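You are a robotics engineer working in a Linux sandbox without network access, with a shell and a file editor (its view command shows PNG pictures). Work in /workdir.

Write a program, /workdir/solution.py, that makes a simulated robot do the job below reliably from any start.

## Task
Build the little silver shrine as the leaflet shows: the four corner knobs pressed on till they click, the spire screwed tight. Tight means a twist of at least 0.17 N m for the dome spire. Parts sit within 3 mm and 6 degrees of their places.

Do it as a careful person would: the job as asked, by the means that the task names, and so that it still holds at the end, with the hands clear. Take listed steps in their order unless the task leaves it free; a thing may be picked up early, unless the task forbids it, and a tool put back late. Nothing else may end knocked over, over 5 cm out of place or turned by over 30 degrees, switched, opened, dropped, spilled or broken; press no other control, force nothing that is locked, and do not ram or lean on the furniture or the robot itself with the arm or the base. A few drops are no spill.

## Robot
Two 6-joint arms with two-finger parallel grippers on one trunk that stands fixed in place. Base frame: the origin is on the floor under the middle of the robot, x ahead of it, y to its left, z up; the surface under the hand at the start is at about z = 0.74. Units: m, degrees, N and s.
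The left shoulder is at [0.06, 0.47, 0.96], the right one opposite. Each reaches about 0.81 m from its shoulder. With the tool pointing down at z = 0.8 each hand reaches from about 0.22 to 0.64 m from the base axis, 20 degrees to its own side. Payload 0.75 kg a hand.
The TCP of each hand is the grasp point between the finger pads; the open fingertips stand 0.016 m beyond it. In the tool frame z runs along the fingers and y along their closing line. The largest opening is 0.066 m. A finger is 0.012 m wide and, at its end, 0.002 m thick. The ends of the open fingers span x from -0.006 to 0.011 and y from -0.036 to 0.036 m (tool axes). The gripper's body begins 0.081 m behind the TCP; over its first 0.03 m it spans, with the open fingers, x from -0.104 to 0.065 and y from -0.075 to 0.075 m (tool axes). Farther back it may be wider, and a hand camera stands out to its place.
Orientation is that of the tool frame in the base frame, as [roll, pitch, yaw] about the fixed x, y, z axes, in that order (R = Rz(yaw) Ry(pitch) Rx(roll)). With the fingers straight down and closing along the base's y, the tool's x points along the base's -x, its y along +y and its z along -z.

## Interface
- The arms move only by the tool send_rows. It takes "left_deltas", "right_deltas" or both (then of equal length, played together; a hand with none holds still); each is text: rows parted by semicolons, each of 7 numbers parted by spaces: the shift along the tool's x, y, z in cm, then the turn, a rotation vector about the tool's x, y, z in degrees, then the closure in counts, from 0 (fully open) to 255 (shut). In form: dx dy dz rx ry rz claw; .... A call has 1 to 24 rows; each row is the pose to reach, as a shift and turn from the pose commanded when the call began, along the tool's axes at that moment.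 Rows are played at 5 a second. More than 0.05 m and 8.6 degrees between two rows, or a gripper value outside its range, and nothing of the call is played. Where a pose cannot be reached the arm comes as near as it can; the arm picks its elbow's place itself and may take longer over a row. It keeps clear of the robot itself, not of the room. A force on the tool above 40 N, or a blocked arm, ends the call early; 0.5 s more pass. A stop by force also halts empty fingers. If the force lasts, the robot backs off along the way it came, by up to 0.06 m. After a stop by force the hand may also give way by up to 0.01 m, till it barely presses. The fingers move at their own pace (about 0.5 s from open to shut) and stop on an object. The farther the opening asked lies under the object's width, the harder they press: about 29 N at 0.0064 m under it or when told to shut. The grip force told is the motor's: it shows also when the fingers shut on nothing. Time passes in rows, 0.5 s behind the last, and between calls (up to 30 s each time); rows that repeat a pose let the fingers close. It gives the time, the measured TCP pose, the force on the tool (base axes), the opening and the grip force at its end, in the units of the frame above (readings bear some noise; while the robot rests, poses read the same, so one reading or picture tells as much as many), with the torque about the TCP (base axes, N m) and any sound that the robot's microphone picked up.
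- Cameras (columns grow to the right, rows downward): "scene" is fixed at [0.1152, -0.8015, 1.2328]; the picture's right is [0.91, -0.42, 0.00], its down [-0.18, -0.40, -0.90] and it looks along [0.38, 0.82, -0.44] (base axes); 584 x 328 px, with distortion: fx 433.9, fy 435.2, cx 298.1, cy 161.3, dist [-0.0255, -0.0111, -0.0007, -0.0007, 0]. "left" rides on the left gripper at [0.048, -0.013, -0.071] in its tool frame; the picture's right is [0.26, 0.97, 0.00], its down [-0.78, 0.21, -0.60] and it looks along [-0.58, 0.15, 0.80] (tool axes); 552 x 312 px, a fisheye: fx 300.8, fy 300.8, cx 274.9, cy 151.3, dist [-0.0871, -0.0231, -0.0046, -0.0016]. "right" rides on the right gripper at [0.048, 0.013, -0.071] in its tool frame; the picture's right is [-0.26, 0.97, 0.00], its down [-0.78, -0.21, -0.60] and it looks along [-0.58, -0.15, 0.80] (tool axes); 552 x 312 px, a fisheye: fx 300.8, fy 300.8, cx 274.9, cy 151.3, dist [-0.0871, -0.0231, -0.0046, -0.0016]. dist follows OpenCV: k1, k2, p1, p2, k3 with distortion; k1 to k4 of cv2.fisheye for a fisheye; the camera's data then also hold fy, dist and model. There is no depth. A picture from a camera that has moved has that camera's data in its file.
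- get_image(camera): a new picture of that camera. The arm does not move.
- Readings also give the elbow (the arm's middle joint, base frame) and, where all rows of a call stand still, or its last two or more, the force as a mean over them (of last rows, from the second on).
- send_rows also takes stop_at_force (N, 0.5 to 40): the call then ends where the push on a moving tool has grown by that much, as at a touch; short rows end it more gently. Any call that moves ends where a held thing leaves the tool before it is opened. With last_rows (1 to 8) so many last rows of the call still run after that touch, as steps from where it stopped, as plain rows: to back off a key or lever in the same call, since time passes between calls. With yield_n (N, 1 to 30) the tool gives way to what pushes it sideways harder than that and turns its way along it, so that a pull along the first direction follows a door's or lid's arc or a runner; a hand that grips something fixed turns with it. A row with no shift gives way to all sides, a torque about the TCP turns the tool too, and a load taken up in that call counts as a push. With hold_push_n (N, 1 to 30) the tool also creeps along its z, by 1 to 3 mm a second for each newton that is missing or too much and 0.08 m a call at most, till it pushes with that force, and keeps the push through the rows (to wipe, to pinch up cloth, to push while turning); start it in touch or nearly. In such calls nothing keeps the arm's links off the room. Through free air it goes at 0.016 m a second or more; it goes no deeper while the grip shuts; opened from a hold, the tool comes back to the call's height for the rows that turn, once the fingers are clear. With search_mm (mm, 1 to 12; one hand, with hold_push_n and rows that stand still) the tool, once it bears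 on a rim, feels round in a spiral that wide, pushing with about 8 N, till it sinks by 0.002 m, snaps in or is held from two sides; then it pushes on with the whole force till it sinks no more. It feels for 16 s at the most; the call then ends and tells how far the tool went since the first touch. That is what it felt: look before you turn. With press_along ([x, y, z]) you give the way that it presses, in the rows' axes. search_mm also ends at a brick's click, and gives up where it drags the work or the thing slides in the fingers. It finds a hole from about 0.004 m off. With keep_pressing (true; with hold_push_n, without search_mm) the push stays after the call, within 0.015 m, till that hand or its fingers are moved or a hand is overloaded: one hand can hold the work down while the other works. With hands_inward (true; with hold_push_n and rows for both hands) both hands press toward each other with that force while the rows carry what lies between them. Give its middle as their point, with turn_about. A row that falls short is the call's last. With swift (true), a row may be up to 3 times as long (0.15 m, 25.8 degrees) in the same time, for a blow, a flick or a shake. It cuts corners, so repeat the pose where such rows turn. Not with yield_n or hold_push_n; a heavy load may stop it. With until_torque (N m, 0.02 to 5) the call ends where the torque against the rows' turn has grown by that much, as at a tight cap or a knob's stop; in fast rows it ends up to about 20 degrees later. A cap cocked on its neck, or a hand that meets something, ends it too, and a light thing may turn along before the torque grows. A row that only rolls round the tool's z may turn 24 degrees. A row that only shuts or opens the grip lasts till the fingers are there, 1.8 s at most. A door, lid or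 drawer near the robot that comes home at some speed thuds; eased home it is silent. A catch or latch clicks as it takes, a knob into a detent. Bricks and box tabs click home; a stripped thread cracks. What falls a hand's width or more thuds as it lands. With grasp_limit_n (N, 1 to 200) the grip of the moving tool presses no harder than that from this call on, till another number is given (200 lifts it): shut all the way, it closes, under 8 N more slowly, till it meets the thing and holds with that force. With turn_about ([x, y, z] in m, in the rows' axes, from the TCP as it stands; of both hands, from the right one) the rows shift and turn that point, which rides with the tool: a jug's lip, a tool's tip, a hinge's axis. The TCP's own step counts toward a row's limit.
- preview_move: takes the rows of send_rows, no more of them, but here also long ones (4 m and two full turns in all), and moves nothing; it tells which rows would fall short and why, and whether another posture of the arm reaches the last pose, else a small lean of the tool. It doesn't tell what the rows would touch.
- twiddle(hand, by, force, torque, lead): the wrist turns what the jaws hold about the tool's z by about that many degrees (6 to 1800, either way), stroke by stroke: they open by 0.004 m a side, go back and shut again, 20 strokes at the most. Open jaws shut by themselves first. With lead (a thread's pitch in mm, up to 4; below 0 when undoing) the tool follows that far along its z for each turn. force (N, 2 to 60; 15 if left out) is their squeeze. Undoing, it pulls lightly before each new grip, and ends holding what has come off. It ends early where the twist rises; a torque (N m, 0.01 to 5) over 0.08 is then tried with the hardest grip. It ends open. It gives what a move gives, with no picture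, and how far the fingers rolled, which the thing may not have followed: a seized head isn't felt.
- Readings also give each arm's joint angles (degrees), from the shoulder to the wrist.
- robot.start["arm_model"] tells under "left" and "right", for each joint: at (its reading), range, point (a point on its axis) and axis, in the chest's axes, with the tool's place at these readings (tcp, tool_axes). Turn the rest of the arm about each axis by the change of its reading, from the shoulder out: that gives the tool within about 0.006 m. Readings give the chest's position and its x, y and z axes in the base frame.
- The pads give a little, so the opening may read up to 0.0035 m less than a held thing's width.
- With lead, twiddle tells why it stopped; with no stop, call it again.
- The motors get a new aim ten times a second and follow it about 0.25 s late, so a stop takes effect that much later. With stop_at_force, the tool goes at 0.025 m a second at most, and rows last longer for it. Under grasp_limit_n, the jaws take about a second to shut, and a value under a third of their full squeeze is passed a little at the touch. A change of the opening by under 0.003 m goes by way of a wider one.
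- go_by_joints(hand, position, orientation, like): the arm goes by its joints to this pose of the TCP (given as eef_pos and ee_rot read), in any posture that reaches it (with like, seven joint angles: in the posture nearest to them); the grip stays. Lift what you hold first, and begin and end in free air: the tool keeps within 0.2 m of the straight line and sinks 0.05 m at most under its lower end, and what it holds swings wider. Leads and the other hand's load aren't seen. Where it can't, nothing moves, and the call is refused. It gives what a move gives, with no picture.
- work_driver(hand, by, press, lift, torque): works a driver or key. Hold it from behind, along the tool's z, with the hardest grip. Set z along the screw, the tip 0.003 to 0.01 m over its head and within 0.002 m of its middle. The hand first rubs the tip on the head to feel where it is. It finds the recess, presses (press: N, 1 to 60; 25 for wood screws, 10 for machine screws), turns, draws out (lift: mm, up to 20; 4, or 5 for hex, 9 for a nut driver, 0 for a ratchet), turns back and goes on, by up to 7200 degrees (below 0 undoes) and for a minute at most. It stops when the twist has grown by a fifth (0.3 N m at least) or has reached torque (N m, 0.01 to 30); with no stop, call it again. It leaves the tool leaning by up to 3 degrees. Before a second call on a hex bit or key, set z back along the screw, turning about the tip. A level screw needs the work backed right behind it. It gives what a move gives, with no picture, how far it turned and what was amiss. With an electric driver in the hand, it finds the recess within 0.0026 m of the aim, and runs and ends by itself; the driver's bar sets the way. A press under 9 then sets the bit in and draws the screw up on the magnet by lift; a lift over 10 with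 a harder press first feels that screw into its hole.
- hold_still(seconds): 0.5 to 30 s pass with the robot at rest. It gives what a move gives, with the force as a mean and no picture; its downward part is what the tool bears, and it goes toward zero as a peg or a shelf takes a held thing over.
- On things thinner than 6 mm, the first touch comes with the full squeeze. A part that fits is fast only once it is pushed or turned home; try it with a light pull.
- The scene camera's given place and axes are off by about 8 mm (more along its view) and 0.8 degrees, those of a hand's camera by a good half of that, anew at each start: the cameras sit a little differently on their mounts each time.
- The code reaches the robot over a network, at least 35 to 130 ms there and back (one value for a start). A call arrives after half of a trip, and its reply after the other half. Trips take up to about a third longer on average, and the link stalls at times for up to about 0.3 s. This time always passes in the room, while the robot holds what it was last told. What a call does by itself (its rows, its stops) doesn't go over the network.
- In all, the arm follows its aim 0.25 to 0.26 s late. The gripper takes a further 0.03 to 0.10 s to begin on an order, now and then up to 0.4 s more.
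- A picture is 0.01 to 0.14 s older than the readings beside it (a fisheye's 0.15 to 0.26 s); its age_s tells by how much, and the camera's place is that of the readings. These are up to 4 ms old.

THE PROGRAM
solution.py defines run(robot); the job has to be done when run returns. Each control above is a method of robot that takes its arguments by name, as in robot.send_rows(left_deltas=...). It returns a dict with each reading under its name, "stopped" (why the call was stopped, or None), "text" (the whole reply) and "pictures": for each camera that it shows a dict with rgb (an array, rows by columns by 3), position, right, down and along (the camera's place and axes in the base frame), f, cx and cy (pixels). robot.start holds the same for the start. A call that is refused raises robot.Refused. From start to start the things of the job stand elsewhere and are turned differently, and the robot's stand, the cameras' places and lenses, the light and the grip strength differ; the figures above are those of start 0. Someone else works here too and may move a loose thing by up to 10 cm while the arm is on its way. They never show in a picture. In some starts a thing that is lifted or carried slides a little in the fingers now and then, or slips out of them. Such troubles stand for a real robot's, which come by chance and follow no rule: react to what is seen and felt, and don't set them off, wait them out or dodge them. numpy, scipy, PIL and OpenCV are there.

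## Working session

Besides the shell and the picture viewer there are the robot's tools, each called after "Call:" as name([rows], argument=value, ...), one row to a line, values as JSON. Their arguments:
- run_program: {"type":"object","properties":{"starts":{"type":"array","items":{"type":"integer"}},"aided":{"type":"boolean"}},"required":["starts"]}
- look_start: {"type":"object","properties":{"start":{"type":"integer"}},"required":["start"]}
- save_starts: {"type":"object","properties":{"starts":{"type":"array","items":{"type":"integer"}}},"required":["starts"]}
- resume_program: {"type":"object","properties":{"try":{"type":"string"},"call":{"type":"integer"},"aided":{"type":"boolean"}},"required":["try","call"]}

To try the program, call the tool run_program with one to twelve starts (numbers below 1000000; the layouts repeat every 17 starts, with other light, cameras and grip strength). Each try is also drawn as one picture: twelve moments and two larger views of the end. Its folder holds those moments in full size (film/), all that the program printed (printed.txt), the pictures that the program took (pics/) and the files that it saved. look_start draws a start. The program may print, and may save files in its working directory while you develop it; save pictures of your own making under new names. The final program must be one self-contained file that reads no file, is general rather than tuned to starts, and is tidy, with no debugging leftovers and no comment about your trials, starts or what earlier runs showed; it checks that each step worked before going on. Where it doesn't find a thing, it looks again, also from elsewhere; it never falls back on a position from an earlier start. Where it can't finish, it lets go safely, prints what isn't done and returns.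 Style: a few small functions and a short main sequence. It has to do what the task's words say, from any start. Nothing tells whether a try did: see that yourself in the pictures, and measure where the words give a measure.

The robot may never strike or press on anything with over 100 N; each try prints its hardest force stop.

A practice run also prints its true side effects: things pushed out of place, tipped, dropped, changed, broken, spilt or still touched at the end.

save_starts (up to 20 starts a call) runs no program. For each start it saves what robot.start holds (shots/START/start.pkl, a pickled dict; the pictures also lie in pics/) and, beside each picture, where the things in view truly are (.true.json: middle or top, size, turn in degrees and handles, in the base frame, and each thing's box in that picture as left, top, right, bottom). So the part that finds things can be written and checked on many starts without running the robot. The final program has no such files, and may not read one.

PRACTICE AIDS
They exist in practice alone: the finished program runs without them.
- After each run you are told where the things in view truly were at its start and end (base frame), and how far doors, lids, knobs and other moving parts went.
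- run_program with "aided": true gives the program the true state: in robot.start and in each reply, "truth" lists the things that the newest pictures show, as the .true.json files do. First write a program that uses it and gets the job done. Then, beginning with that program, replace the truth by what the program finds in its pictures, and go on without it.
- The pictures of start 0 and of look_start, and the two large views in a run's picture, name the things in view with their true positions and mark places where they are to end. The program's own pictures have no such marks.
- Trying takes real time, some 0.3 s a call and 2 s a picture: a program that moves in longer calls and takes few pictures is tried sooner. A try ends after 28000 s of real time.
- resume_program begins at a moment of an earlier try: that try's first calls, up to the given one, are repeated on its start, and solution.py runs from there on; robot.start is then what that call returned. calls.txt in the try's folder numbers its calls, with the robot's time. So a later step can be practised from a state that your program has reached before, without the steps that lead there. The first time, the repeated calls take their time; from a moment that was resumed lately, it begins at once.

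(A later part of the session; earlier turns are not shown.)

```bash
cd /workdir; cat src/d_arm.py src/e_parts.py
```

```text
# -------------------------------------------------------------------- arms

UPPER_ARM, ELBOW_OFFSET, FOREARM, HAND = 0.3059, 11.31 * DEG, 0.300, 0.1997
JOINT_RANGE = np.array([[-165, -100, 34, -165, 12, -168], [165, 68, 152, 165, 122, 168]]) * DEG
JOINT_STIFFNESS = np.array([200, 200, 200, 40, 40, 40])
SHOULDER, ROLL = np.eye(6)[[1, 5]]
USUAL_OFFSETS = 1.0 * DEG * SHOULDER
FULL_OPENING = 0.0661
STRETCHED = 0.56


class Arm:
    """One arm. Its poses are true ones: the readings put right by the joints' offsets.

    While it holds a part (load), hold is the part's pose in the tool's frame.
    """

    def __init__(self, robot, side):
        self.robot, self.side = robot, side
        self.sign = 1 if side == "right" else -1
        self.shoulder = np.add(robot.start["arm_model"][side]["point"][1], robot.start["chest position"])
        self.offsets = USUAL_OFFSETS
        self.base_error = np.zeros(3)
        self.mount = nominal_mount(self.sign)
        self.claw, self.sounds = 0, ""
        self.aim = self.load = self.hold = self.grasp = None
        self.note(robot.start)

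    def forward(self, q):
        elbow = UPPER_ARM * np.array([np.sin(q[1] + ELBOW_OFFSET), 0, np.cos(q[1] + ELBOW_OFFSET)])
        return (shift(self.shoulder) @ turn(q[0] * Z) @ shift(elbow) @ turn((q[1] + q[2]) * Y)
                @ shift(FOREARM * Z) @ turn(q[3] * Z) @ turn(q[4] * Y) @ turn(q[5] * Z) @ shift(HAND * Z))

    def backward(self, pose):
        x, y, z = (pose[:3, 3] - HAND * pose[:3, 2] - self.shoulder).tolist()
        cosine = (x * x + y * y + z * z - UPPER_ARM ** 2 - FOREARM ** 2) / (2 * UPPER_ARM * FOREARM)
        swing, bend = atan2(y, x), acos(max(-1, min(1, cosine)))
        upper = atan2(hypot(x, y), z) - atan2(FOREARM * sin(bend), UPPER_ARM + FOREARM * cos(bend))
        out, pitch = np.array([cos(swing), sin(swing), 0]), upper + bend
        rest = np.array([cos(pitch) * out - sin(pitch) * Z, [-out[1], out[0], 0], sin(pitch) * out + cos(pitch) * Z]) @ pose[:3, :3]
        return np.array([swing, upper - ELBOW_OFFSET, bend + ELBOW_OFFSET, atan2(rest[1, 2], rest[0, 2]),
                         acos(max(-1, min(1, rest[2, 2]))), atan2(rest[2, 1], -rest[2, 0])])

    def true_pose(self, q):
        return shift(self.base_error) @ self.forward(q + self.offsets)

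    def joints_for(self, pose):
        return self.backward(shift(-self.base_error) @ pose) - self.offsets

    @property
    def tool(self):
        return self.true_pose(self.q)

    def jacobian(self, q, point=0 * Z):
        """How a point of the tool moves with each joint."""
        places = np.array([apply(self.true_pose(q + 1e-4 * step), point) for step in np.eye(7, 6)])
        return (places[:6] - places[6]).T / 1e-4

    def room(self, pose):
        """How far the nearest joint is from its limit at this pose; below zero, it is out of reach."""
        q = self.joints_for(pose)
        return min((q - JOINT_RANGE[0]).min(), (JOINT_RANGE[1] - q).min())

    def within_reach(self, pose):
        """The pose drawn toward the shoulder, or from it, as far as the arm needs."""
        inward = unit((self.shoulder - pose[:3, 3]) * [1, 1, 0])
        steps = sorted(np.arange(-0.1, 0.2, 0.005), key=abs)
        return max((shift(inward * step) @ pose for step in steps), key=lambda drawn: min(self.room(drawn), 0))

    def distance(self, points):
        return length(points[..., :2] - self.shoulder[:2])

    def bearing(self, point):
        """The compass direction from the shoulder to a point."""
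        return np.arctan2(point[1] - self.shoulder[1], point[0] - self.shoulder[0])

    def viewing(self, point, orientation, distance):
        """The tool's pose from which the point shows at that distance, just above the fingertips."""
        sight = self.mount[:3, 3] + distance * unit(np.array([-0.42, -0.11 * self.sign, 0.9]))
        return shift(point) @ orientation @ shift(-sight)

    def bands(self, q):
        """How far each joint sags past its aim, and how far friction lets it rest on either side of that."""
        lever = -self.jacobian(q)[2]
        shoulder = 0.35 + 3.4 * lever[1] - 1.9 * lever[2]
        return (np.array([0, shoulder, 0.38, 2.3 * lever[3], 2.3 * lever[4], 0]) * DEG,
                np.array([0.1, 0.82 * shoulder, 0.38, 0.15, 0.2, 0.15]) * DEG)

    def note(self, reply):
        pose = shift(reply[self.side + "_eef_pos"])
        pose[:3, :3] = Rotation.from_euler("xyz", reply[self.side + "_ee_rot"], degrees=True).as_matrix()
        self.q = self.backward(pose)
        self.opening = reply[self.side + "_gripper_width"]
        self.sounds += f" {reply.get('heard') or ''}"
        if self.load:
            self.load.pose = self.tool @ self.hold
        return reply

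    def take_aim(self):
        """Gives the motors an absolute aim, as rows count from an aim that a stop leaves unknown."""
        aim = self.leaning(0)
        pose = self.forward(aim)
        angles = Rotation.from_matrix(pose[:3, :3]).as_euler("xyz", degrees=True)
        self.note(self.robot.go_by_joints(hand=self.side, position=pose[:3, 3].tolist(), orientation=angles.tolist()))
        self.aim = aim

    def send(self, aims, **options):
        """Plays motor aims as rows, and tells why the call was stopped, if it was."""
        if self.aim is None:
            self.take_aim()
        origin = inverse(self.forward(self.aim))
        steps = [origin @ self.forward(q) for q in aims]
        rows = [" ".join(f"{value:.4f}" for value in (*step[:3, 3] * 100, *turn_of(step) / DEG)) for step in steps]
        text = ";".join(f"{row} {self.claw}" for row in rows)
        reply = self.note(self.robot.send_rows(**{self.side + "_deltas": text}, **options))
        stopped = reply["stopped"] or ("out of reach" if "out of reach" in reply["text"] else None)
        self.aim = None if stopped else aims[-1]
        return stopped

    def play(self, aims):
        for first in range(0, len(aims), 24):
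            stopped = self.send(aims[first:first + 24])
            if stopped:
                raise Trouble(f"the {self.side} arm was stopped: {stopped}")

    def steer(self, path):
        """Motor aims for a path of joint angles, beyond them by what sag and friction hold back.

        A joint that is to rest is aimed at the middle of its friction, where it does not creep.
        """
        if self.aim is None:
            self.take_aim()
        aims, lag = [], self.q - self.aim
        for before, q in zip([self.q] + path, path):
            way, (sag, friction) = np.sign(q - before), self.bands(q)
            needed = sag - way * friction
            short = (way * (lag - needed) > 0) | (abs(q - self.q) > 1.5 * DEG)
            lag = np.where(abs(q - before) < 0.02 * DEG, sag, np.where(short, needed, lag))
            aims.append(q - lag)
        return aims

    def follow(self, path, settle=True):
        """Moves through joint angles; the shoulder is weak when the arm is stretched, and rises slowly then."""
        aims = self.steer(path)
        rows = [self.aim]
        for aim in aims:
            start, end = self.forward(rows[-1]), self.forward(aim)
            step, stretched = step_to(start, end), self.distance(start[:3, 3]) > STRETCHED
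            pieces = max(length(step[:3]) / 0.046, length(step[3:]) / (8 * DEG), stretched * (rows[-1] - aim)[1] / (1.2 * DEG))
            rows += list(np.linspace(rows[-1], aim, int(pieces) + 2)[1:])
        self.play(rows[1:] + rows[-1:] + [rows[-1], path[-1] - self.bands(path[-1])[0]] * settle)

    def through(self, poses):
        """Joint angles, a row apart, that lead from pose to pose."""
        path = [self.q]
        for q in map(self.joints_for, poses):
            tools = [self.forward(angles) for angles in np.linspace(path[-1], q, 9)]
            steps = np.array([step_to(a, b) for a, b in zip(tools, tools[1:])])
            count = 8 * max(length(steps[:, :3]).max() / 0.04, length(steps[:, 3:]).max() / (7.5 * DEG))
            path += list(np.linspace(path[-1], q, int(count + 0.99) + 1)[1:])
        return path[1:] or [q]

    def slide(self, *goals, pace=0.008):
        """Goes from pose to pose on straight lines, by pace a row."""
        path = []
        for start, goal in zip((self.tool,) + goals, goals):
            step = step_to(start, goal)
            count = int(max(length(step[:3]) / pace, length(step[3:]) / (6 * DEG))) + 1
            path += [self.joints_for(nudge(start, step * k / count)) for k in range(1, count + 1)]
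        self.follow(path)

    def line_up(self, point, place):
        """Trims the swing and the elbow till the shoulder alone can lower a point of the tool onto a place."""
        for _ in range(5):
            change = np.linalg.solve(self.jacobian(self.q, point)[:, :3], place - apply(self.tool, point))
            change = np.clip(change, -0.8 * DEG, 0.8 * DEG) * (abs(change) > np.array([0.05, np.inf, 0.11]) * DEG)
            if not change.any():
                return
            self.follow([self.q + np.r_[change, 0, 0, 0]], settle=False)

    def dip(self, point, height):
        """Lowers a point of the tool to a height by the shoulder alone, so that a touch moves no other joint."""
        drop = apply(self.tool, point)[2] - height
        if drop > 0.5 * MM:
            angles = np.linspace(0, drop / -self.jacobian(self.q, point)[2, 1], int(drop / (3 * MM)) + 2)[1:]
            self.follow([self.q + angle * SHOULDER for angle in angles], settle=False)

    def feel_down(self, drop):
        """Lowers the tool straight, in short steps, till something holds it back."""
        start, steps = self.tool, np.linspace(0, drop, int(drop / (4 * MM)) + 2)[1:]
        for step, aim in zip(steps, self.steer([self.joints_for(raised(start, -step)) for step in steps])):
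            self.play([aim, aim])
            if self.tool[2, 3] > start[2, 3] - step + 2.5 * MM:
                return

    def heave(self, point, rise):
        """Raises a point of the tool by the elbow and the wrist, while the shoulder only holds."""
        def miss(change):
            tool = self.true_pose(self.q + np.insert(change, 1, 0))
            return np.r_[(apply(tool, point) - apply(goal, point)) / (0.1 * MM), turn_of(tool @ inverse(goal)) / DEG]

        goal = raised(self.tool, rise)
        change = np.insert(least_squares(miss, np.zeros(5)).x, 1, -0.2 * DEG)
        self.follow(list(np.linspace(self.q, self.q + change, 7)[1:]))

    def leaning(self, force, point=0 * Z, q=None):
        """The aim at which a point of the tool presses down with about this force, and no joint is driven aside."""
        q = self.q if q is None else q
        sag, friction = self.bands(q)
        return q - sag - force * self.jacobian(q, point)[2] / JOINT_STIFFNESS + (force > 0) * friction * SHOULDER

    def lean(self, force, point=0 * Z, q=None):
        aim = self.leaning(force, point, q)
        self.play(list(np.linspace(aim if self.aim is None else self.aim, aim, 4)[1:]) + [aim])

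    def preset(self, opening):
        """Sets the opening that the fingers take during the next move."""
        self.claw = int(np.clip(round(255 * (1 - opening / FULL_OPENING)), 0, 255))

    def set_opening(self, opening):
        if self.aim is None:
            self.take_aim()
        self.preset(opening)
        self.play([self.aim] * 3)

    def look(self):
        return Picture(self.robot.get_image(camera=self.side)["pictures"][self.side], self)


# ------------------------------------------------------------------- parts
# Each part's frame stands on the middle of its foot. The plinth's steps are at its -y side.

class Kind:
    """A kind of part (mm and degrees).

    places: where it goes on the plinth (x, y, z, yaw), and depth: how far it goes in or over there.
    waist: the height of its bulk. grip: the pads' height on it and its width there.
    lean: how far the hand may lean while fitting it. lying: the tilt at which it lies when tipped over.
    """

    def __init__(self, name, shape, places=(), depth=0, waist=0, grip=(0, 0), lean=31, lying=0, round=True, holder=None):
        self.name, self.shape, self.round, self.holder = name, shape, round, holder
        self.places = [shift(np.array(place[:3]) * MM) @ turn(place[3] * DEG * Z) for place in places]
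        self.depth, self.waist, self.grip_height, self.width = np.array([depth, waist, *grip]) * MM
        self.lean, self.lying = lean * DEG, lying * DEG
        self.low, self.high = shape.points.min(0), shape.points.max(0)
        self.flat = self.high[1] < 3 * MM
        self.showing = shape.solids[1:] if holder else shape.solids


def slot_holder(half):
    marks = [rectangle(half + 0.8, 2.45, 13), rectangle(half + 7, 8.5, 13)]
    return Kind("slot holder", Shape("wood", [block(half + 7, 8.5, 0, 13)], marks), round=False)


CORNERS = [(x, y) for y in (37, -37) for x in (-47, 47)]
RING_HOLDER = Kind("ring holder", Shape("wood", [lathe((13, 0), (13, 13))], [ring(6, 13), ring(13, 13)]))

PLINTH = Kind("plinth", Shape(
    "silver",
    [block(70, 60, 0, 7), block(60, 50, 7, 21), block(66, 56, 21, 24.5), block(21.9, 14, 0, 9.3, y=-64),
     block(21.9, 8.4, 9.3, 17.5, y=-58.4), lathe((2.85, 24.5), (2.85, 33.8), y=-4), block(23.3, 5, 24.5, 38, y=40)]
    + [block(5.1, 16.3, 24.5, 38, x=x) for x in (-50, 50)]
    + [lathe((10.3, 24.5), (10.3, 38), x=x, y=y) for x, y in CORNERS],
    [rectangle(20.8, 2.45, 38, y=40)] + [rectangle(2.45, 13.8, 38, x=x) for x in (-50, 50)]
    + [ring(6, 38, x, y) for x, y in CORNERS], spacing=2.5, creases=True),
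    [(0, 0, 0, 0)], waist=15, round=False)

CENTRE_PIN = Kind("centre pin", Shape("silver", [lathe((2.85, 0), (2.85, 9.3))]), [(0, -4, 24.5, 0)], grip=(8.5, 7.5))

SEAT = Kind("lotus seat", Shape(
    "gold", [lathe((20.6, 0), (20.6, 3.5), (17.5, 6)), lathe((17.5, 6), (21.2, 15), (21.2, 17.9), (17.4, 19.2))],
    [ring(17.4, 19.2)], spacing=2),
    [(0, -4, 24.5, 0)], depth=9.3, waist=10, grip=(12, 41.5), lean=43)

PANEL = Kind("arched panel", Shape(
    "gold", [plate(1.8, (20, 0), (20, 13)), plate(1.8, (29, 13), (29, 53.7), (22.3, 71.7), (0, 87))], spacing=2),
    [(0, 40, 25, 0)], depth=13, waist=35, grip=(52, 3.6), lean=54, round=False, holder=slot_holder(20))

RAILING = Kind("side railing", Shape(
    "gold", [plate(1.7, (13, 0), (13, 13)), plate(1.7, (22, 13), (22, 36), (0, 45.3))]),
    [(x, 0, 25, 90) for x in (-50, 50)], depth=13, waist=25, grip=(27, 3.4), lean=54, round=False, holder=slot_holder(13))

PILLAR = Kind("pillar", Shape(
    "silver", [lathe((5.1, 0), (5.1, 13)), lathe((9.7, 13), (9.7, 15.1), (7.4, 17.1)), lathe((7.4, 15), (7.4, 90.4)),
               lathe((7.4, 90.4), (9.9, 94.5), (9.9, 99)), lathe((3, 99), (3, 111.2), (1.2, 114.1))], [ring(9.9, 99)]),
    [(x, y, 25, 0) for x, y in CORNERS], depth=13, waist=60, grip=(76, 15.5), holder=RING_HOLDER)

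ROOF = Kind("roof", Shape(
    "silver", [block(66.4, 56.3, 0, 4.6), lathe((25.3, 4.6), (25.3, 20)), lathe((2.9, 20), (2.9, 69))],
    [ring(4.1, 4.6, x, y) for x, y in CORNERS] + [ring(25.3, 20)], spacing=2.5),
    [(0, 0, 124, 0)], depth=15, waist=4, grip=(14.5, 51), round=False)

KNOB = Kind("corner knob", Shape(
    "gold", [lathe((8.1, 0), (8.1, 11.2), (4.7, 15.1)), lathe((4.7, 15.1), (6.2, 18.5), (1.1, 27))], spacing=1),
    [(x, y, 129, 0) for x, y in CORNERS], depth=10, waist=9, grip=(10, 16), lean=24, lying=86)

DOME = Kind("dome", Shape(
    "silver", [lathe((24.5, 0), (28.7, 6.3), (28.4, 17.7), (21.6, 27), (11.8, 35)), lathe((11.8, 35), (11.3, 38.1))],
    [ring(11.3, 38.1), ring(3.6, 38.1)], spacing=2),
    [(0, 0, 144, 0)], depth=49, waist=14, grip=(11, 57))

SPIRE = Kind("spire", Shape(
    "gold", [lathe((12.8, 0), (12.8, 12.9), (6.6, 14.9)), lathe((6.6, 14.9), (10.9, 24.5), (1, 50.1))]),
    [(0, 0, 186, 0)], depth=7, waist=14, grip=(10, 25), lying=98)

LEAFLET = [SEAT, PANEL, RAILING, PILLAR, ROOF, KNOB, DOME, SPIRE]
LARGEST_FIRST = [PLINTH, ROOF, PILLAR, DOME, PANEL, SEAT, RAILING, SPIRE, KNOB]


class Part:
    """One part where it is believed to be. Once it is built in, place is its pose on the plinth."""

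    def __init__(self, kind, pose, place=None):
        self.kind, self.pose, self.place = kind, pose, place

    @property
    def at(self):
        return self.pose[:3, 3]

    @property
    def middle(self):
        return apply(self.pose, self.kind.waist * Z)

    def cloud(self):
        return apply(self.pose, self.kind.shape.cloud)
```

```bash
cd /workdir; cat src/k_handling.py src/l_main.py
```

```text
# ---------------------------------------------------------------- handling

def see_loose(bench, part, picture):
    """Puts a loose part's pose right by a close picture, trying the like ways in which it may rest."""
    def fit_from(guess):
        upright, lying = guess[2, 2] > 0.998, guess[2, 2] < 0.5
        turns = (1, 1, 3) if upright else (3, 3, 12) if lying else (8, 8, 3)
        fit = Fit(picture, kind.shape, guess, slack(6, 6, 2, *turns), 20, screens=bench.screens(part))
        return (fit.score + 0.05 * upright) * min(1, fit.seen / 0.4), fit.pose

    kind = part.kind
    others = [pose for pose in rests(bench, kind, part.middle) if not kind.holder
              and pose[:3, 2] @ part.pose[:3, 2] > 0.7 and (kind.round or abs(pose[:3, 0] @ part.pose[:3, 0]) > 0.995)]
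    score, pose = max(map(fit_from, [part.pose] + others), key=lambda entry: entry[0])
    if score < 0.4:
        raise Trouble(f"the {kind.name} is not where it was")
    part.pose = pose


def see_base(bench, base, picture, again=False):
    """Puts the pose of the shrine or of a holder right by a picture, if it is in view."""
    guess, spreads, reach = ((base.pose, slack(1, 1, 1, 0.4, 0.4, 0.6), 0) if again else
                             (righted(base.pose), slack(4, 4, 2, 0.7, 0.7, 2), 12))
    fit = Fit(picture, base.kind.shape, guess, spreads, reach, screens=bench.screens(base))
    if fit.seen > 0.08 and fit.score > 0.3:
        bench.update(base, fit.pose)
    elif fit.seen > 0.2:
        raise Trouble(f"the {base.kind.name} is not where it was")


def see_held(arm, picture):
    """Finds how the part sits in the fingers, where it may have slid down or swung."""
    def fit_from(guess, *spreads, **options):
        covariance = slack(*spreads, about=arm.grasp.pads, pose=guess)
        return Fit(picture, arm.load.kind.shape, guess, covariance, camera=arm.mount, **options)

    best = fit_from(arm.hold, 1.5, 0.7, 1.5, 0.7, 2, 1)
    if best.score < 0.55:
        down, pads = -arm.tool[2, :3] * [1, 0, 1], arm.grasp.pads
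        guesses = [shift(pads + slip * MM * down) @ turn(swing * DEG * Y) @ shift(-pads) @ arm.hold
                   for slip, swing in ((0, 0), (-4, 0), (4, 0), (8, 0), (12, 0), (0, -10), (0, 10))]
        slid = max((fit_from(guess, 3, 1, 3, 1.5, 6, 2, reach=10, spreads=(6, 4, 3, 2, 1.3, 1.1)) for guess in guesses),
                   key=lambda fit: fit.score)
        best = slid if slid.score > max(0.25, best.score) + 0.15 else best
    if best.score > 0.3:
        arm.hold = best.pose
    arm.load.pose = arm.tool @ arm.hold


def take_hold(arm, part, grasp):
    """Brings the open fingers down on both sides of a part, and shuts them."""
    goal = part.pose @ grasp.entry
    place = apply(goal, grasp.pads)
    arm.slide(backed(goal, 0.02), raised(goal, 0.007))
    arm.line_up(grasp.pads, place)
    for height in (2.5 * MM, 0):
        arm.dip(grasp.pads, place[2] + height)
    miss = apply(inverse(arm.tool) @ part.pose, grasp.point) - grasp.pads
    arm.lean(0)
    arm.set_opening(0)
    if not grasp.fits(arm.opening):
        raise Trouble(f"the fingers missed the {part.kind.name}")
    arm.load, arm.grasp, arm.hold = part, grasp, shift(miss * [1, 0, 1]) @ inverse(grasp.tool)


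def lift(arm):
    """Raises the held part clear of its holder or of the ground."""
    part, height = arm.load, arm.load.at[2] + 0.018
    for _ in range(4):
        arm.lean(0)
        if arm.joints_for(arm.tool)[2] < 55 * DEG:
            arm.heave(arm.hold[:3, 3], 0.016)
        else:
            arm.slide(raised(arm.tool, 0.024), pace=0.006)
        if not arm.grasp.fits(arm.opening):
            raise Trouble(f"the {part.kind.name} slipped out")
        if part.at[2] > height:
            return
    arm.load = None
    raise Trouble(f"the {part.kind.name} is stuck")


def pick(bench, move):
    """Lifts a part, unless it turns out to lie otherwise than the move was planned for."""
    arm, part, believed = move.arm, move.part, move.part.pose
    arm.preset(move.grasp.wide)
    travel(bench, arm, backed(part.pose @ move.grasp.entry, HOVER))
    see_loose(bench, part, arm.look())
    change = step_to(believed, part.pose)
    if length(change[:3]) > 8 * MM or length(change[3:]) > 8 * DEG:
        return False
    take_hold(arm, part, move.grasp)
    lift(arm)
    see_held(arm, arm.look())
    return True


def best_spin(bench, arm, part, grasp, goal):
    """The part's handiest spin at the goal, as it sits in the fingers or else as it was meant to."""
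    for tool in (inverse(arm.hold), grasp.tool) if arm.load else (grasp.tool,):
        costs = put_costs(bench, arm, Grasp(part.kind, tool, grasp.pads), goal, bench.others(part))
        costs = costs if part.kind.round else costs[::12]
        if costs.min() < np.inf:
            return SPINS[costs.argmin() * 24 // len(costs)]
    raise Trouble(f"there is no room to set the {part.kind.name} down")


def release(bench, arm):
    """Opens the fingers as far as there is room, and draws them back."""
    part, grasp = arm.load, arm.grasp
    arm.load = None
    arm.lean(1.5, grasp.pads)
    roomy = bench.gaps(arm.tool, grasp.wide, bench.others(part))[0].min() > 2 * MM
    arm.set_opening(grasp.wide if roomy else grasp.ajar)
    arm.slide(backed(arm.tool, 0.025), arm.within_reach(backed(arm.tool, HOVER)))


def put_down(bench, arm, pose):
    """Stands the held part on the board."""
    part = arm.load
    travel(bench, arm, raised(pose @ inverse(arm.hold), 0.03))
    see_held(arm, arm.look())
    goal = pose @ inverse(arm.hold)
    arm.slide(raised(goal, 0.005))
    arm.dip(arm.grasp.pads, apply(goal, arm.grasp.pads)[2] - MM)
    arm.lean(3, arm.grasp.pads)
    pose = shift((part.at - pose[:3, 3]) * [1, 1, 0]) @ pose
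    release(bench, arm)
    part.pose = pose


def sink(arm, seat, feelers):
    """Lowers the held part to its seat, touching down a little aside where it does not go in; tells whether it got there."""
    def gap():
        return arm.load.at[2] - seat[2, 3]

    depth, foot = arm.load.kind.depth, arm.hold[:3, 3]
    for aside in feelers:
        entry = shift(aside + depth * Z) @ seat
        if gap() < depth + 4 * MM:
            arm.slide(raised(entry, 6 * MM) @ inverse(arm.hold), pace=0.004)
        arm.line_up(foot, entry[:3, 3])
        arm.dip(foot, entry[2, 3] - 4 * MM)
        before = np.inf
        while 2 * MM < gap() < before - 1.5 * MM:
            before = gap()
            arm.feel_down(before - MM)
        if gap() < min(depth / 2, 5 * MM):
            arm.lean(5, foot)
            return length(arm.load.at - seat[:3, 3]) < 7 * MM
    return False


def click(arm, snaps):
    """Presses the held knob, harder and harder, till more than so many snaps have been heard; tells whether they were."""
    for force in (8, 11, 15):
        if arm.sounds.count("snap") == snaps:
            arm.lean(force, arm.hold[:3, 3])
    return arm.sounds.count("snap") > snaps


def set_in(bench, arm, base, place):
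    """Fits the held part to its place on the shrine or on a holder."""
    def above(height):
        return raised(base.pose @ place, kind.depth + height) @ inverse(arm.hold)

    kind, snaps = arm.load.kind, arm.sounds.count("snap")
    travel(bench, arm, above(0.025))
    for radius in (1.8, 2.4, 3.2):
        for height in (0.009, None):
            picture = arm.look()
            see_held(arm, picture)
            see_base(bench, base, picture, again=not height)
            if height:
                arm.slide(above(height))
        feelers = np.vstack([0 * Z, ring(radius * MM, 0, corners=6)[[0, 3, 1, 4, 2, 5]]])
        if sink(arm, base.pose @ place, feelers) and (kind is not KNOB or click(arm, snaps)):
            return
        arm.slide(raised(arm.tool, above(0.006)[2, 3] - arm.tool[2, 3]), arm.within_reach(above(0.025)), pace=0.005)
    raise Trouble(f"the {kind.name} would not go in")


def see_built(bench, part, picture):
    """The fit of a part of the shrine in a picture."""
    see_base(bench, bench.top, picture)
    return Fit(picture, part.kind.shape, part.pose, slack(2, 2, 1.5, 1.5, 1.5, 2), 10, screens=bench.screens(part))


def check_seated(bench, arm, part):
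    """Makes sure that a part stands in its place on the shrine, from other sides too if need be."""
    for picture in chain([arm.look()], circle(bench, arm, part.middle)):
        fit = see_built(bench, part, picture)
        if fit.score > 0.4 and fit.seen > 0.2:
            return
    bench.parts.remove(part)
    raise Trouble(f"the {part.kind.name} is not in its place")


def carry_out(bench, move):
    """Takes a part to its goal: a place on the shrine, a holder or a spot on the board."""
    arm, part, goal = move.arm, move.part, move.goal
    base = goal.base
    place = goal.pose if base is None else inverse(base.pose) @ goal.pose
    if part.kind is ROOF and base:
        spin = best_spin(bench, arm, part, move.grasp, goal)
        travel(bench, arm, raised(goal.pose @ spin @ move.grasp.tool, ROOF.depth + 0.01))
        see_base(bench, base, arm.look())
    if not pick(bench, move):
        return
    place = place @ best_spin(bench, arm, part, move.grasp, goal)
    if base is None:
        return put_down(bench, arm, place)
    set_in(bench, arm, base, place)
    release(bench, arm)
    part.pose = base.pose @ place
    if base.place is not None:
        part.place = base.place @ place
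        check_seated(bench, arm, part)


def draw_near(bench):
    """Drags the plinth by its centre pin to where the hand can reach the top of the shrine."""
    plinth, place = bench.plinth, CENTRE_PIN.places[0]
    move = plan_drag(bench, Part(CENTRE_PIN, plinth.pose @ place))
    if move is not NO_MOVE:
        arm, grasp = move.arm, move.grasp
        arm.preset(grasp.wide)
        travel(bench, arm, backed(move.part.pose @ grasp.entry, HOVER))
        see_base(bench, plinth, arm.look())
        move.part.pose = plinth.pose @ place
        take_hold(arm, move.part, grasp)
        arm.slide(shift((move.goal.pose[:3, 3] - move.part.at) * [1, 1, 0]) @ arm.tool, pace=0.006)
        bench.update(plinth, shift((move.part.at - apply(plinth.pose, place[:3, 3])) * [1, 1, 0]) @ plinth.pose)
        release(bench, arm)
        plinth.pose = sight_plinth([*circle(bench, arm, plinth.middle)], [plinth.pose])[0]


def press_again(bench, knob):
    """Takes hold of a knob on its pin and presses it."""
    arm = bench.builder
    move = plan_move(bench, arm, knob, [Goal(knob.pose)], bench.others(knob), KNOB.lean)
    if move is NO_MOVE:
        raise Trouble("a corner knob cannot be reached")
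    arm.preset(move.grasp.wide)
    travel(bench, arm, backed(knob.pose @ move.grasp.tool, 0.025))
    fit, snaps = see_built(bench, knob, arm.look()), arm.sounds.count("snap")
    take_hold(arm, Part(KNOB, fit.pose if fit.score > 0.4 else knob.pose, knob.place), move.grasp)
    click(arm, snaps)
    release(bench, arm)


def click_knobs(bench):
    """Presses the knobs once more, in turn, while any has popped off again."""
    knobs = bench.built(KNOB)
    for knob in knobs * 2:
        if bench.clicked() < len(knobs):
            press_again(bench, knob)
    if bench.clicked() < len(knobs):
        raise Trouble("a corner knob would not click")


def roll(arm, angle, pace, **options):
    """Turns the last joint alone to an angle, by pace a row; tells why it was stopped, if it was."""
    if arm.aim is None:
        arm.take_aim()
    turns = np.linspace(0, angle - arm.aim[5], int(abs(angle - arm.aim[5]) / pace) + 2)[1:]
    return arm.send([arm.aim + by * ROLL for by in turns], **options)


def centre_on_spire(bench, arm, spire):
    """A grasp whose turning axis is the spire's, found from two opposite views; the hand ends above it."""
    pads = 10 * MM * Z
    tool = shift(SPIRE.grip_height * Z) @ turn(np.pi * Y) @ shift(-pads)
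    q = arm.joints_for(righted(spire.pose) @ tool)
    arm.preset(Grasp(SPIRE, tool, pads).wide)
    travel(bench, arm, backed(arm.true_pose(q + (STROKE - q[5]) * ROLL), 0.02))
    places = []
    for angle in (STROKE, -STROKE):
        roll(arm, angle, 20 * DEG)
        arm.play([arm.aim])
        fit = Fit(arm.look(), SPIRE.shape, righted(spire.pose), slack(3, 3, 2, 0.5, 0.5, 1), 15)
        if fit.score < 0.4:
            raise Trouble("the spire is not on its stud")
        places.append(fit.pose[:3, 3])
    spire.pose = shift(np.mean(places, 0) - spire.at) @ righted(spire.pose)
    q = arm.joints_for(spire.pose @ tool)
    return Grasp(SPIRE, inverse(spire.pose) @ arm.true_pose(q + (-STROKE - q[5]) * ROLL), pads)


def screw_tight(bench):
    """Runs the spire down in strokes of the last joint till it stops, then tightens it slowly."""
    def lean(force):
        arm.lean(force, q=np.where(SHOULDER + ROLL, arm.q, centred))

    arm, spire = bench.builder, bench.built(SPIRE)[0]
    grasp = centre_on_spire(bench, arm, spire)
    take_hold(arm, spire, grasp)
    arm.load, seated, centred = None, False, arm.q
    for _ in range(20):
        lean(9 if seated else 2)
        if seated:
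            bench.tight = bool(roll(arm, arm.q[5] + 66 * DEG, 3 * DEG, until_torque=TIGHT))
        else:
            seated = bool(roll(arm, STROKE, 8 * DEG, until_torque=0.08))
        lean(0)
        arm.set_opening(grasp.wide)
        if bench.tight:
            break
        roll(arm, -STROKE, 20 * DEG)
        arm.play([arm.aim])
        arm.set_opening(0)
    arm.set_opening(FULL_OPENING)
    arm.slide(backed(arm.tool, 0.02), arm.within_reach(backed(arm.tool, 0.06)))
    if not bench.tight:
        raise Trouble("the spire would not get tight")


# --------------------------------------------------------------------- job

def build(bench):
    """Goes through the leaflet's steps that are still open."""
    if not bench.built(SEAT) and bench.builder.distance(bench.plinth.at) > FARTHEST_PLINTH:
        draw_near(bench)
    for kind in LEAFLET:
        for _ in range(6 * len(kind.places)):
            if bench.open_places(kind):
                carry_out(bench, next_move(bench, kind))
        if bench.open_places(kind):
            raise Trouble(f"the {kind.name} was not fitted")
        click_knobs(bench)
    if not bench.tight:
        screw_tight(bench)
    click_knobs(bench)


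def let_go(bench, arm):
    """Frees a hand after a trouble: what it still holds is set down, and it backs away."""
    part = arm.load
    if part and part.place is None and arm.grasp.fits(arm.opening):
        arm.slide(arm.within_reach(raised(arm.tool, 0.025)))
        for goal in resting_places(bench, part):
            with suppress(Trouble):
                spin = best_spin(bench, arm, part, arm.grasp, goal)
                if goal.base is None:
                    return put_down(bench, arm, goal.pose @ spin)
                set_in(bench, arm, goal.base, spin)
                return release(bench, arm)
    arm.load = None
    arm.set_opening(arm.opening + 0.012)
    arm.slide(arm.within_reach(backed(arm.tool, HOVER)))


def run(robot):
    bench = Bench(robot)
    for _ in range(8):
        try:
            take_stock(bench)
            build(bench)
            break
        except (Trouble, robot.Refused) as trouble:
            print("Trouble:", trouble)
            for arm in list(bench.unparked):
                with suppress(Trouble, robot.Refused):
                    let_go(bench, arm)
    for arm in bench.arms:
        with suppress(Trouble, robot.Refused):
            park(bench, arm)
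    missing = [kind.name for kind in LEAFLET if len(bench.built(kind)) < len(kind.places)]
    missing += ["clicking the knobs"] * (bench.clicked() < 4) + ["tightening the spire"] * (not bench.tight)
    print("Not done: " + ", ".join(missing) if missing else "The shrine is built.")
```

```bash
cd /workdir; cat src/f_calibration.py src/g_bench.py src/h_planning.py
```

```text
# ------------------------------------------------------------- calibration

def find_mount(arm, pictures):
    """Finds the camera's place on the hand from the outline of the open fingers."""
    fingers = Shape("dark", [finger_corners(FULL_OPENING, side, FINGER[:2]) / MM for side in (-1, 1)], spacing=1)
    fingers.weight[fingers.points[:, 2] < -0.030] = 0
    mean = Picture(dict(pictures[0].data, rgb=np.mean([picture.rgb for picture in pictures], 0)), arm)
    mean.free[:] = 1
    nominal = nominal_mount(arm.sign)
    fits = [Fit(mean, fingers, shift(depth * MM * nominal[:3, 2]), slack(6, 6, 6, 0.4, 0.4, 0.4), reach=30,
                camera=nominal, spreads=(6, 4, 3, 2, 1.5, 1.2), masked=False) for depth in (-6, 0, 6)]
    arm.mount = inverse(max(fits, key=lambda fit: fit.score).pose) @ nominal


def find_offsets(arms, sightings, guess):
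    """Finds the joints' offsets, and the plinth's pose, from sightings of it: pictures, each with a fit."""
    seen = [(picture, inverse(picture.pose) @ fit.pose) for picture, fit in sightings]
    scale = np.r_[50 * MM, 50 * MM, MM, 0.3 * DEG, 0.3 * DEG, 0.3,
                  np.tile([0.7 * DEG] * 3 + [2 * DEG] * 3 + [2 * MM, 2 * MM, 5 * MM], len(arms))]
    noise = np.array([MM, MM, 1.5 * MM, 0.6 * DEG, 0.6 * DEG, 0.4 * DEG])

    def adopt(scaled):
        for arm, values in zip(arms, (scaled * scale)[6:].reshape(-1, 9)):
            arm.offsets, arm.base_error = USUAL_OFFSETS + values[:6], values[6:]
        return nudge(guess, (scaled * scale)[:6])

    def misses(scaled):
        plinth = adopt(scaled)
        errors = [step_to(inverse(picture.pose) @ plinth, pose) / noise / max(1, length(pose[:3, 3]) / 0.22) ** 2
                  for picture, pose in seen]
        return np.r_[np.ravel(errors), scaled]

    return adopt(least_squares(misses, np.zeros(len(scale)), loss="soft_l1", max_nfev=25).x)


# ------------------------------------------------------------------- bench

HAND_BODY = Shape("dark", [block(30, 75, -115, -81), block(52, 26, -150, -100, x=-52), block(15, 28, -100, -62, x=51),
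                           block(38, 38, -235, -115)], spacing=40)
HAND_FINGER = Shape("dark", [finger_corners(0, 1, pair) / MM for pair in (FINGER[:2], FINGER[1:])]
                    + [block(30, 19, -81, -62, y=24)], spacing=40)
HAND_CORNERS, FINGER_CORNERS = np.vstack(HAND_BODY.solids), np.vstack(HAND_FINGER.solids)
EASEL_SLOPE, BOARD_RIM = 0.5, 0.012
ROBOT_EDGE, ROBOT_MARGIN = np.array([0.15, 0.83]), 0.03


class Bench:
    """What is known of the work place: the arms, the parts, their holders, the board and the easel behind it."""

    def __init__(self, robot):
        self.arms = [Arm(robot, "right"), Arm(robot, "left")]
        self.unparked = list(self.arms)
        self.parts, self.holders = [], []
        self.surveys, self.tight = -1, False
        self.board = np.array([[0.2, -0.6], [0.7, 0.3]])
        self.easel = np.array([0, 0.6])

    @property
    def plinth(self):
        return self.built(PLINTH)[0]

    @property
    def top(self):
        """The part of the shrine that the next ones are fitted to."""
        return (self.built(ROOF) + [self.plinth])[0]

    @property
    def builder(self):
        return min(self.arms, key=lambda arm: arm.distance(self.plinth.at))

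    def other_arm(self, arm):
        return self.arms[1 - self.arms.index(arm)]

    def built(self, kind=None):
        return [part for part in self.parts if part.place is not None and kind in (None, part.kind)]

    def loose(self, kind=None):
        return [part for part in self.parts if part.place is None and kind in (None, part.kind)]

    def open_places(self, kind):
        """The places that still wait for a part of this kind, the farthest first."""
        places = [place for place in kind.places if all(length(part.place[:3, 3] - place[:3, 3]) > 0.01
                                                        for part in self.built(kind))]
        return sorted(places, key=lambda place: -self.builder.distance((self.plinth.pose @ place)[:3, 3]))

    def clicked(self):
        """How many knobs have been heard to snap on, and not to pop off again."""
        return sum(arm.sounds.count("snap") - arm.sounds.count("pop") for arm in self.arms)

    def update(self, part, pose):
        """Takes a new pose for a part; the parts of the shrine move as one."""
        part.pose = pose
        for other in self.built() if part.place is not None else ():
            other.pose = pose @ inverse(part.place) @ other.place

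    def on_board(self, points, margin=0.0):
        return ((points[..., :2] > self.board[0] - margin) & (points[..., :2] < self.board[1] + margin)).all(-1)

    def ground(self, points, margin=0.0):
        return np.where(self.on_board(points, margin), TRAY_TOP, TABLE_TOP)

    def dropped(self, kind, pose):
        """The pose at the height at which the part rests."""
        cloud = apply(pose, kind.shape.cloud)
        return shift((self.ground(cloud, -2 * MM) - cloud[:, 2]).max() * Z) @ pose

    def obstacles(self, parts):
        (x0, y0), (x1, y1) = self.board
        corners = np.array([[x0, y0, TRAY_TOP], [x1, y0, TRAY_TOP], [x1, y1, TRAY_TOP], [x0, y1, TRAY_TOP]])
        rim = [np.linspace(a, b, 150) for a, b in zip(corners, np.roll(corners, 1, 0))]
        return np.vstack(rim + [part.cloud() for part in parts + self.holders])

    def others(self, part):
        return self.obstacles([other for other in self.parts if other is not part])

    def screens(self, part):
        """The parts that may hide some of this one."""
        return [(other.kind.shape, other.pose) for other in self.parts + self.holders
                if other is not part and length((other.at - part.at)[:2]) < 0.14]

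    def gaps(self, tool, opening, points, level=0.0):
        """How far the hand keeps from the points, the easel and the robot, and how far above the ground it stays."""
        finger = FINGER_CORNERS + opening / 2 * Y
        corners = apply(tool, np.vstack([finger, finger * [1, -1, 1], HAND_CORNERS]))
        local = apply(inverse(tool), points[points[:, 2] > corners[:, 2].min() - 0.025])
        folded = np.c_[local[:, 0], abs(local[:, 1]) - opening / 2, local[:, 2]]
        body, fingers = local[local[:, 2] < -0.035], folded[(abs(local[:, 0]) < 0.055) & (folded[:, 1] < 0.07)]
        easel = np.polyval(self.easel, corners[:, 1]) + EASEL_SLOPE * (corners[:, 2] - TRAY_TOP) - corners[:, 0]
        robot = length(np.maximum(corners[:, [0, 2]] - ROBOT_EDGE, 0)) - ROBOT_MARGIN
        floor = np.maximum(self.ground(corners, 3 * MM), level)
        aside = (corners[:, 1] < self.board[0, 1] - 0.02) | (corners[:, 1] > self.board[1, 1] + 0.02)
        unknown = aside & (corners[:, 0] > 0.44) & (length(corners[:, :2] - tool[:2, 3]) > 0.07)
        return (np.r_[HAND_BODY.gap(body), HAND_FINGER.gap(fingers), easel - 0.005, robot],
                (corners[:, 2] - np.where(unknown, TABLE_TOP + 0.09, floor)).min())


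# ---------------------------------------------------------------- planning

SPINS = [turn(k * 15 * DEG * Z) for k in range(24)]
LEANS = [0] + [sign * lean * DEG for lean in (8, 16, 24, 31, 37, 43, 48, 54, 62, 76, 90) for sign in (1, -1)]
SKEWS = [0] + [sign * skew * DEG for skew in (3, 6, 10, 14, 18, 22, 26) for sign in (1, -1)]
PAD_X = 2.5 * MM
HOVER = 0.045
STROKE = 88 * DEG
TIGHT = 0.2
RELAY_COST = 12
FARTHEST_PLINTH = 0.525

Move = namedtuple("Move", "cost arm part grasp goal")
Goal = namedtuple("Goal", "pose cost base", defaults=(0, None))
NO_MOVE = Move(np.inf, None, None, None, None)


class Grasp:
    """A way to hold a part: the tool's pose in the part's frame, and the point between the pads in the tool's.

    For more reach the fingers may come at a plate askew (entry); it lies flat between them once it is lifted.
    """

    def __init__(self, kind, tool, pads, skew=0.0, cost=0.0):
        self.kind, self.tool, self.pads, self.skew, self.cost = kind, tool, pads, skew, cost
        self.point = apply(tool, pads)
        self.entry = tool @ shift(pads) @ turn(skew * X) @ shift(-pads)
        self.wide, self.ajar = (min(kind.width + extra, FULL_OPENING) for extra in (16 * MM, 8 * MM))

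    def spun(self, spin):
        return Grasp(self.kind, spin @ self.tool, self.pads, self.skew)

    def fits(self, opening):
        """Whether shut fingers at this opening have the part between them."""
        return max(1.2 * MM, self.kind.width - 5 * MM) < opening < self.kind.width + 2 * MM + 0.025 * abs(self.skew)


def grasps(kind, most_lean):
    """The grasps of a kind, the plainest first, apart from their spin about the part's axis."""
    for skew in SKEWS if kind.flat else [0]:
        for lean in (lean for lean in LEANS if abs(lean) <= min(most_lean, 54 * DEG if kind.flat else np.pi)):
            point = np.array([12 * MM * np.sin(lean) * kind.flat, 0, kind.grip_height])
            for depth in (10, 13.5):
                pads = np.array([PAD_X, 0, depth * MM])
                yield Grasp(kind, shift(point) @ turn((np.pi + lean) * Y) @ shift(-pads), pads, skew,
                            (lean / (16 * DEG)) ** 2 + 2 * abs(skew) / DEG + 2 * (depth > 10))


def pose_cost(bench, arm, tool, opening, points, rise, level=0.0):
    """How awkward it is to come down to this pose from so high; infinite where it can't be done."""
    if tool[2, 2] > -0.55:
        return np.inf
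    room = min(arm.room(tool), arm.room(raised(tool, rise)), arm.room(backed(tool, 0.025)))
    if room < 0:
        return np.inf
    gaps, height = bench.gaps(tool, opening, points, level)
    if gaps.min() < 2 * MM or height < 0.5 * MM:
        return np.inf
    crowding = 3 * np.log1p((np.clip(1 - gaps / (12 * MM), 0, 1) ** 2).sum())
    q = arm.joints_for(tool)
    return (crowding + max(0, 3 - height / MM) + max(0, 2 - room / (5 * DEG)) ** 2 + (q[5] / 3) ** 2
            + (max(0, 60 * DEG - q[2]) / (8 * DEG)) ** 2
            + (np.arccos(min(1, -tool[2, 2])) / (25 * DEG)) ** 2)


def put_costs(bench, arm, grasp, goal, points):
    """The cost of setting the part down at the goal, for each spin of the grasp; a base should be in view."""
    kind, costs = grasp.kind, np.full(24, np.inf)
    level = apply(goal.pose, kind.shape.cloud)[:, 2].min()
    toward = (goal.base.at - goal.pose[:3, 3]) * [1, 1, 0] / 0.06 if goal.base else 0 * Z
    for spin in range(0, 24, 12 if kind.flat else 1):
        tool = goal.pose @ SPINS[spin] @ grasp.tool
        rise = kind.depth + 0.014 if goal.base else 0.025
        costs[spin] = pose_cost(bench, arm, tool, grasp.ajar, points, rise, level) + 2 * (length(toward) + toward @ tool[:3, 0])
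    return costs


def plan_move(bench, arm, part, goals, points, most_lean=np.pi):
    """The cheapest way for the arm to take the part to one of the goals."""
    best = NO_MOVE
    for grasp in grasps(part.kind, most_lean):
        if grasp.cost + min(goal.cost for goal in goals) >= best.cost:
            continue
        pick = np.full(24, np.inf)
        for spin in range(0, 24, 12 if part.kind.flat else 1):
            pick[spin] = grasp.cost + pose_cost(bench, arm, part.pose @ SPINS[spin] @ grasp.entry, grasp.wide, points, 0.025)
        for goal in goals:
            if goal.cost + pick.min() < best.cost:
                put = put_costs(bench, arm, grasp, goal, points)
                total = goal.cost + pick + (put.min() if part.kind.round else np.minimum(put, np.roll(put, 12)))
                if total.min() < best.cost:
                    best = Move(total.min(), arm, part, grasp.spun(SPINS[total.argmin()]), goal)
    return best


def surroundings(bench, part):
    """The obstacles that there will be when this part's turn comes."""
    earlier = LEAFLET[:LEAFLET.index(part.kind)]
    shrine = [Part(kind, bench.plinth.pose @ place) for kind in earlier for place in kind.places]
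    return bench.obstacles(shrine + [other for other in bench.parts if other is not part and other.kind not in earlier])


def plan_fitting(bench, part, points):
    """The cheapest way to take the part straight to a place on the shrine."""
    places = bench.open_places(part.kind)[:1 if part.kind.round else None]
    goals = [Goal(bench.plinth.pose @ place, 0, bench.top) for place in places]
    return plan_move(bench, bench.builder, part, goals, points, part.kind.lean)


def effort(bench, part, points):
    """A measure of what it would take to get the part from where it is onto the shrine."""
    far = 2000 * max(0, bench.builder.distance(part.at) - 0.45)
    if part.pose[2, 2] > 0.5:
        return min(plan_fitting(bench, part, points).cost, 100 + far)
    upright = Goal(bench.dropped(part.kind, shift(part.at)))
    return 1000 + min(5 * plan_move(bench, bench.builder, part, [upright], points).cost, 400 + far)


def free_spots(bench, part, orientations):
    """Some poses on the board with room for the part, which suit the building arm alone or both arms."""
    kind, points = part.kind, bench.others(part)
    tree = cKDTree(points[points[:, 2] > TRAY_TOP + MM, :2])
    margin = min(kind.high[0], 0.03) + 0.015
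    xs, ys = (np.arange(low + margin, high - margin, 0.01) for low, high in bench.board.T)
    spots = np.array([[x, y, TRAY_TOP] for x in xs for y in ys])
    free = np.array([tree.query(spots[:, None, :2] + apply(turned, kind.shape.cloud[::3])[:, :2])[0].min(1)
                     for turned in orientations])
    free[:, tree.query(spots[:, :2])[0] < kind.high[1]] = 0
    near_shrine = np.maximum(0, 0.15 + kind.high[0] - length((spots - bench.plinth.at)[:, :2]))
    costs = (np.where(free > 6 * MM, np.maximum(0, 0.05 - free) / 0.015, np.inf) + near_shrine / 0.02
             + np.maximum(0, 0.31 - spots[:, 0]) / 0.02 + (np.maximum(0, bench.builder.distance(spots) - 0.53) / 0.03) ** 2)
    helper = bench.other_arm(bench.builder)
    for reach in (np.inf, 0.66, 0.57):
        left = costs + (np.maximum(0, helper.distance(spots) - reach) / 0.015) ** 2
        for _ in range(3):
            turned, spot = np.unravel_index(left.argmin(), left.shape)
            if left.min() < np.inf:
                yield bench.dropped(kind, shift(spots[spot]) @ orientations[turned])
            left[turned, length(spots - spots[spot]) < 0.04] = np.inf


def resting_places(bench, part):
    """Where a part might be set down for a new grip: in an empty holder, or on the board."""
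    kind = part.kind
    if kind.holder:
        return [Goal(holder.pose, 0, holder) for holder in bench.holders if holder.kind is kind.holder
                and all(length(other.at - holder.at) > 0.012 for other in bench.loose(kind))]
    poses = list(free_spots(bench, part, SPINS[:1] if kind.round else SPINS[:12:2]))
    if part.pose[2, 2] < 0.5:
        poses += [bench.dropped(kind, pose @ spin @ turn(kind.lying * Y)) for pose in poses[::4] for spin in SPINS[::3]]
    return [Goal(pose) for pose in poses]


def plan_relay(bench, part):
    """A move that leaves the part handier than it is now, if one is worth while."""
    later, now = surroundings(bench, part), bench.others(part)
    limit = effort(bench, part, later) - RELAY_COST
    if limit < 3:
        return None
    goals = [goal._replace(cost=effort(bench, Part(part.kind, goal.pose), later)) for goal in resting_places(bench, part)]
    goals = sorted((goal for goal in goals if goal.cost < limit), key=lambda goal: goal.cost)
    best = min((plan_move(bench, arm, part, goals, now) for arm in bench.arms if goals),
               key=lambda move: move.cost, default=NO_MOVE)
    return best if best.cost < limit else None


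def next_move(bench, kind):
    """What to do next toward fitting a part of this kind; first, parts that the shrine would hem in are moved off."""
    if kind in (PILLAR, ROOF) and not bench.built(kind):
        for part in bench.loose():
            if part.kind is not kind and length((part.at - bench.plinth.at)[:2]) < 0.14 + part.kind.high[0]:
                relay = plan_relay(bench, part)
                if relay:
                    return relay
    fittings = [plan_fitting(bench, part, bench.others(part)) for part in bench.loose(kind)]
    fittings = sorted((move for move in fittings if move.cost < np.inf), key=lambda move: move.cost)
    if fittings:
        fitting = fittings[-1 if kind.flat else 0]
        return plan_relay(bench, fitting.part) or fitting
    for part in bench.loose(kind):
        relay = plan_relay(bench, part)
        if relay:
            return relay
    raise Trouble(f"no {kind.name} was found within reach")


def plan_drag(bench, pin):
    """A move by its centre pin that draws the plinth toward the building arm, clear of everything else."""
    arm, plinth = bench.builder, bench.plinth
    points = bench.others(plinth)
    tree, cloud, goals = cKDTree(points[:, :2]), plinth.cloud()[:, :2], []
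    for angle in arm.bearing(plinth.at) + np.arange(-60, 61, 15) * DEG:
        for distance in np.arange(0.01, 0.11, 0.01):
            step = -distance * np.array([np.cos(angle), np.sin(angle), 0])
            free = tree.query(cloud + step[:2])[0].min()
            if free < min(6 * MM, tree.query(cloud)[0].min()):
                break
            far = max(0, arm.distance(plinth.at + step) - FARTHEST_PLINTH + 0.04)
            goals.append(Goal(shift(step) @ pin.pose, far / (4 * MM) + distance / 0.02 + max(0, 0.04 - free) / (4 * MM)))
    goals = sorted(goals, key=lambda goal: goal.cost)[:4]
    return plan_move(bench, arm, pin, goals, bench.others(None), CENTRE_PIN.lean) if goals else NO_MOVE


def plan_way(bench, arm, goal):
    """Joint angles that lead to a pose, over everything on the bench."""
    points, load = bench.others(arm.load), arm.load

    def clearance(tool):
        gaps, height = bench.gaps(tool, arm.opening, points)
        if load:
            local = apply(inverse(tool @ arm.hold), points)
            gaps = np.r_[gaps, np.maximum(load.kind.low - local, local - load.kind.high).max(1).min()]
        return min(gaps.min(), height)

    def leg(end, height, share):
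        rise = max(0, height - end[2, 3])
        return [arm.within_reach(righted(raised(end, rise * part), 1 - part * (1 - share)))
                for part in np.linspace(0, 1, int(rise / 0.04) + 2)[1:]]

    ends = arm.tool, goal
    margins = [min(0.7 * clearance(end), clearance(end) - 3 * MM) for end in ends]
    hang = max(0.02, apply(arm.hold, load.kind.shape.cloud)[:, 2].max()) if load else 0.02
    lowest = 0.835 + hang if length(goal[:2, 3] - arm.tool[:2, 3]) > 0.04 else 0
    for allowance, share in ((0, 1), (0, 0.5), (0, 0), (5 * MM, 1), (5 * MM, 0)):
        for height in (lowest, *np.arange(max(lowest, 0.85) + 0.03, 1.13, 0.03)):
            stops = leg(ends[0], height, share) + leg(goal, height, share)[::-1]
            way = arm.through(stops + [goal])
            tools = (arm.true_pose(q) for a, b in zip([arm.q] + way, way) for q in ((a + b) / 2, b))
            if min(map(arm.room, stops)) > -2 * DEG and all(
                    clearance(tool) + allowance > min(0.02, *(margin + 0.2 * length(tool[:2, 3] - end[:2, 3])
                                                              for margin, end in zip(margins, ends))) for tool in tools):
                return way
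    raise Trouble(f"the {arm.side} arm has no clear way")
```

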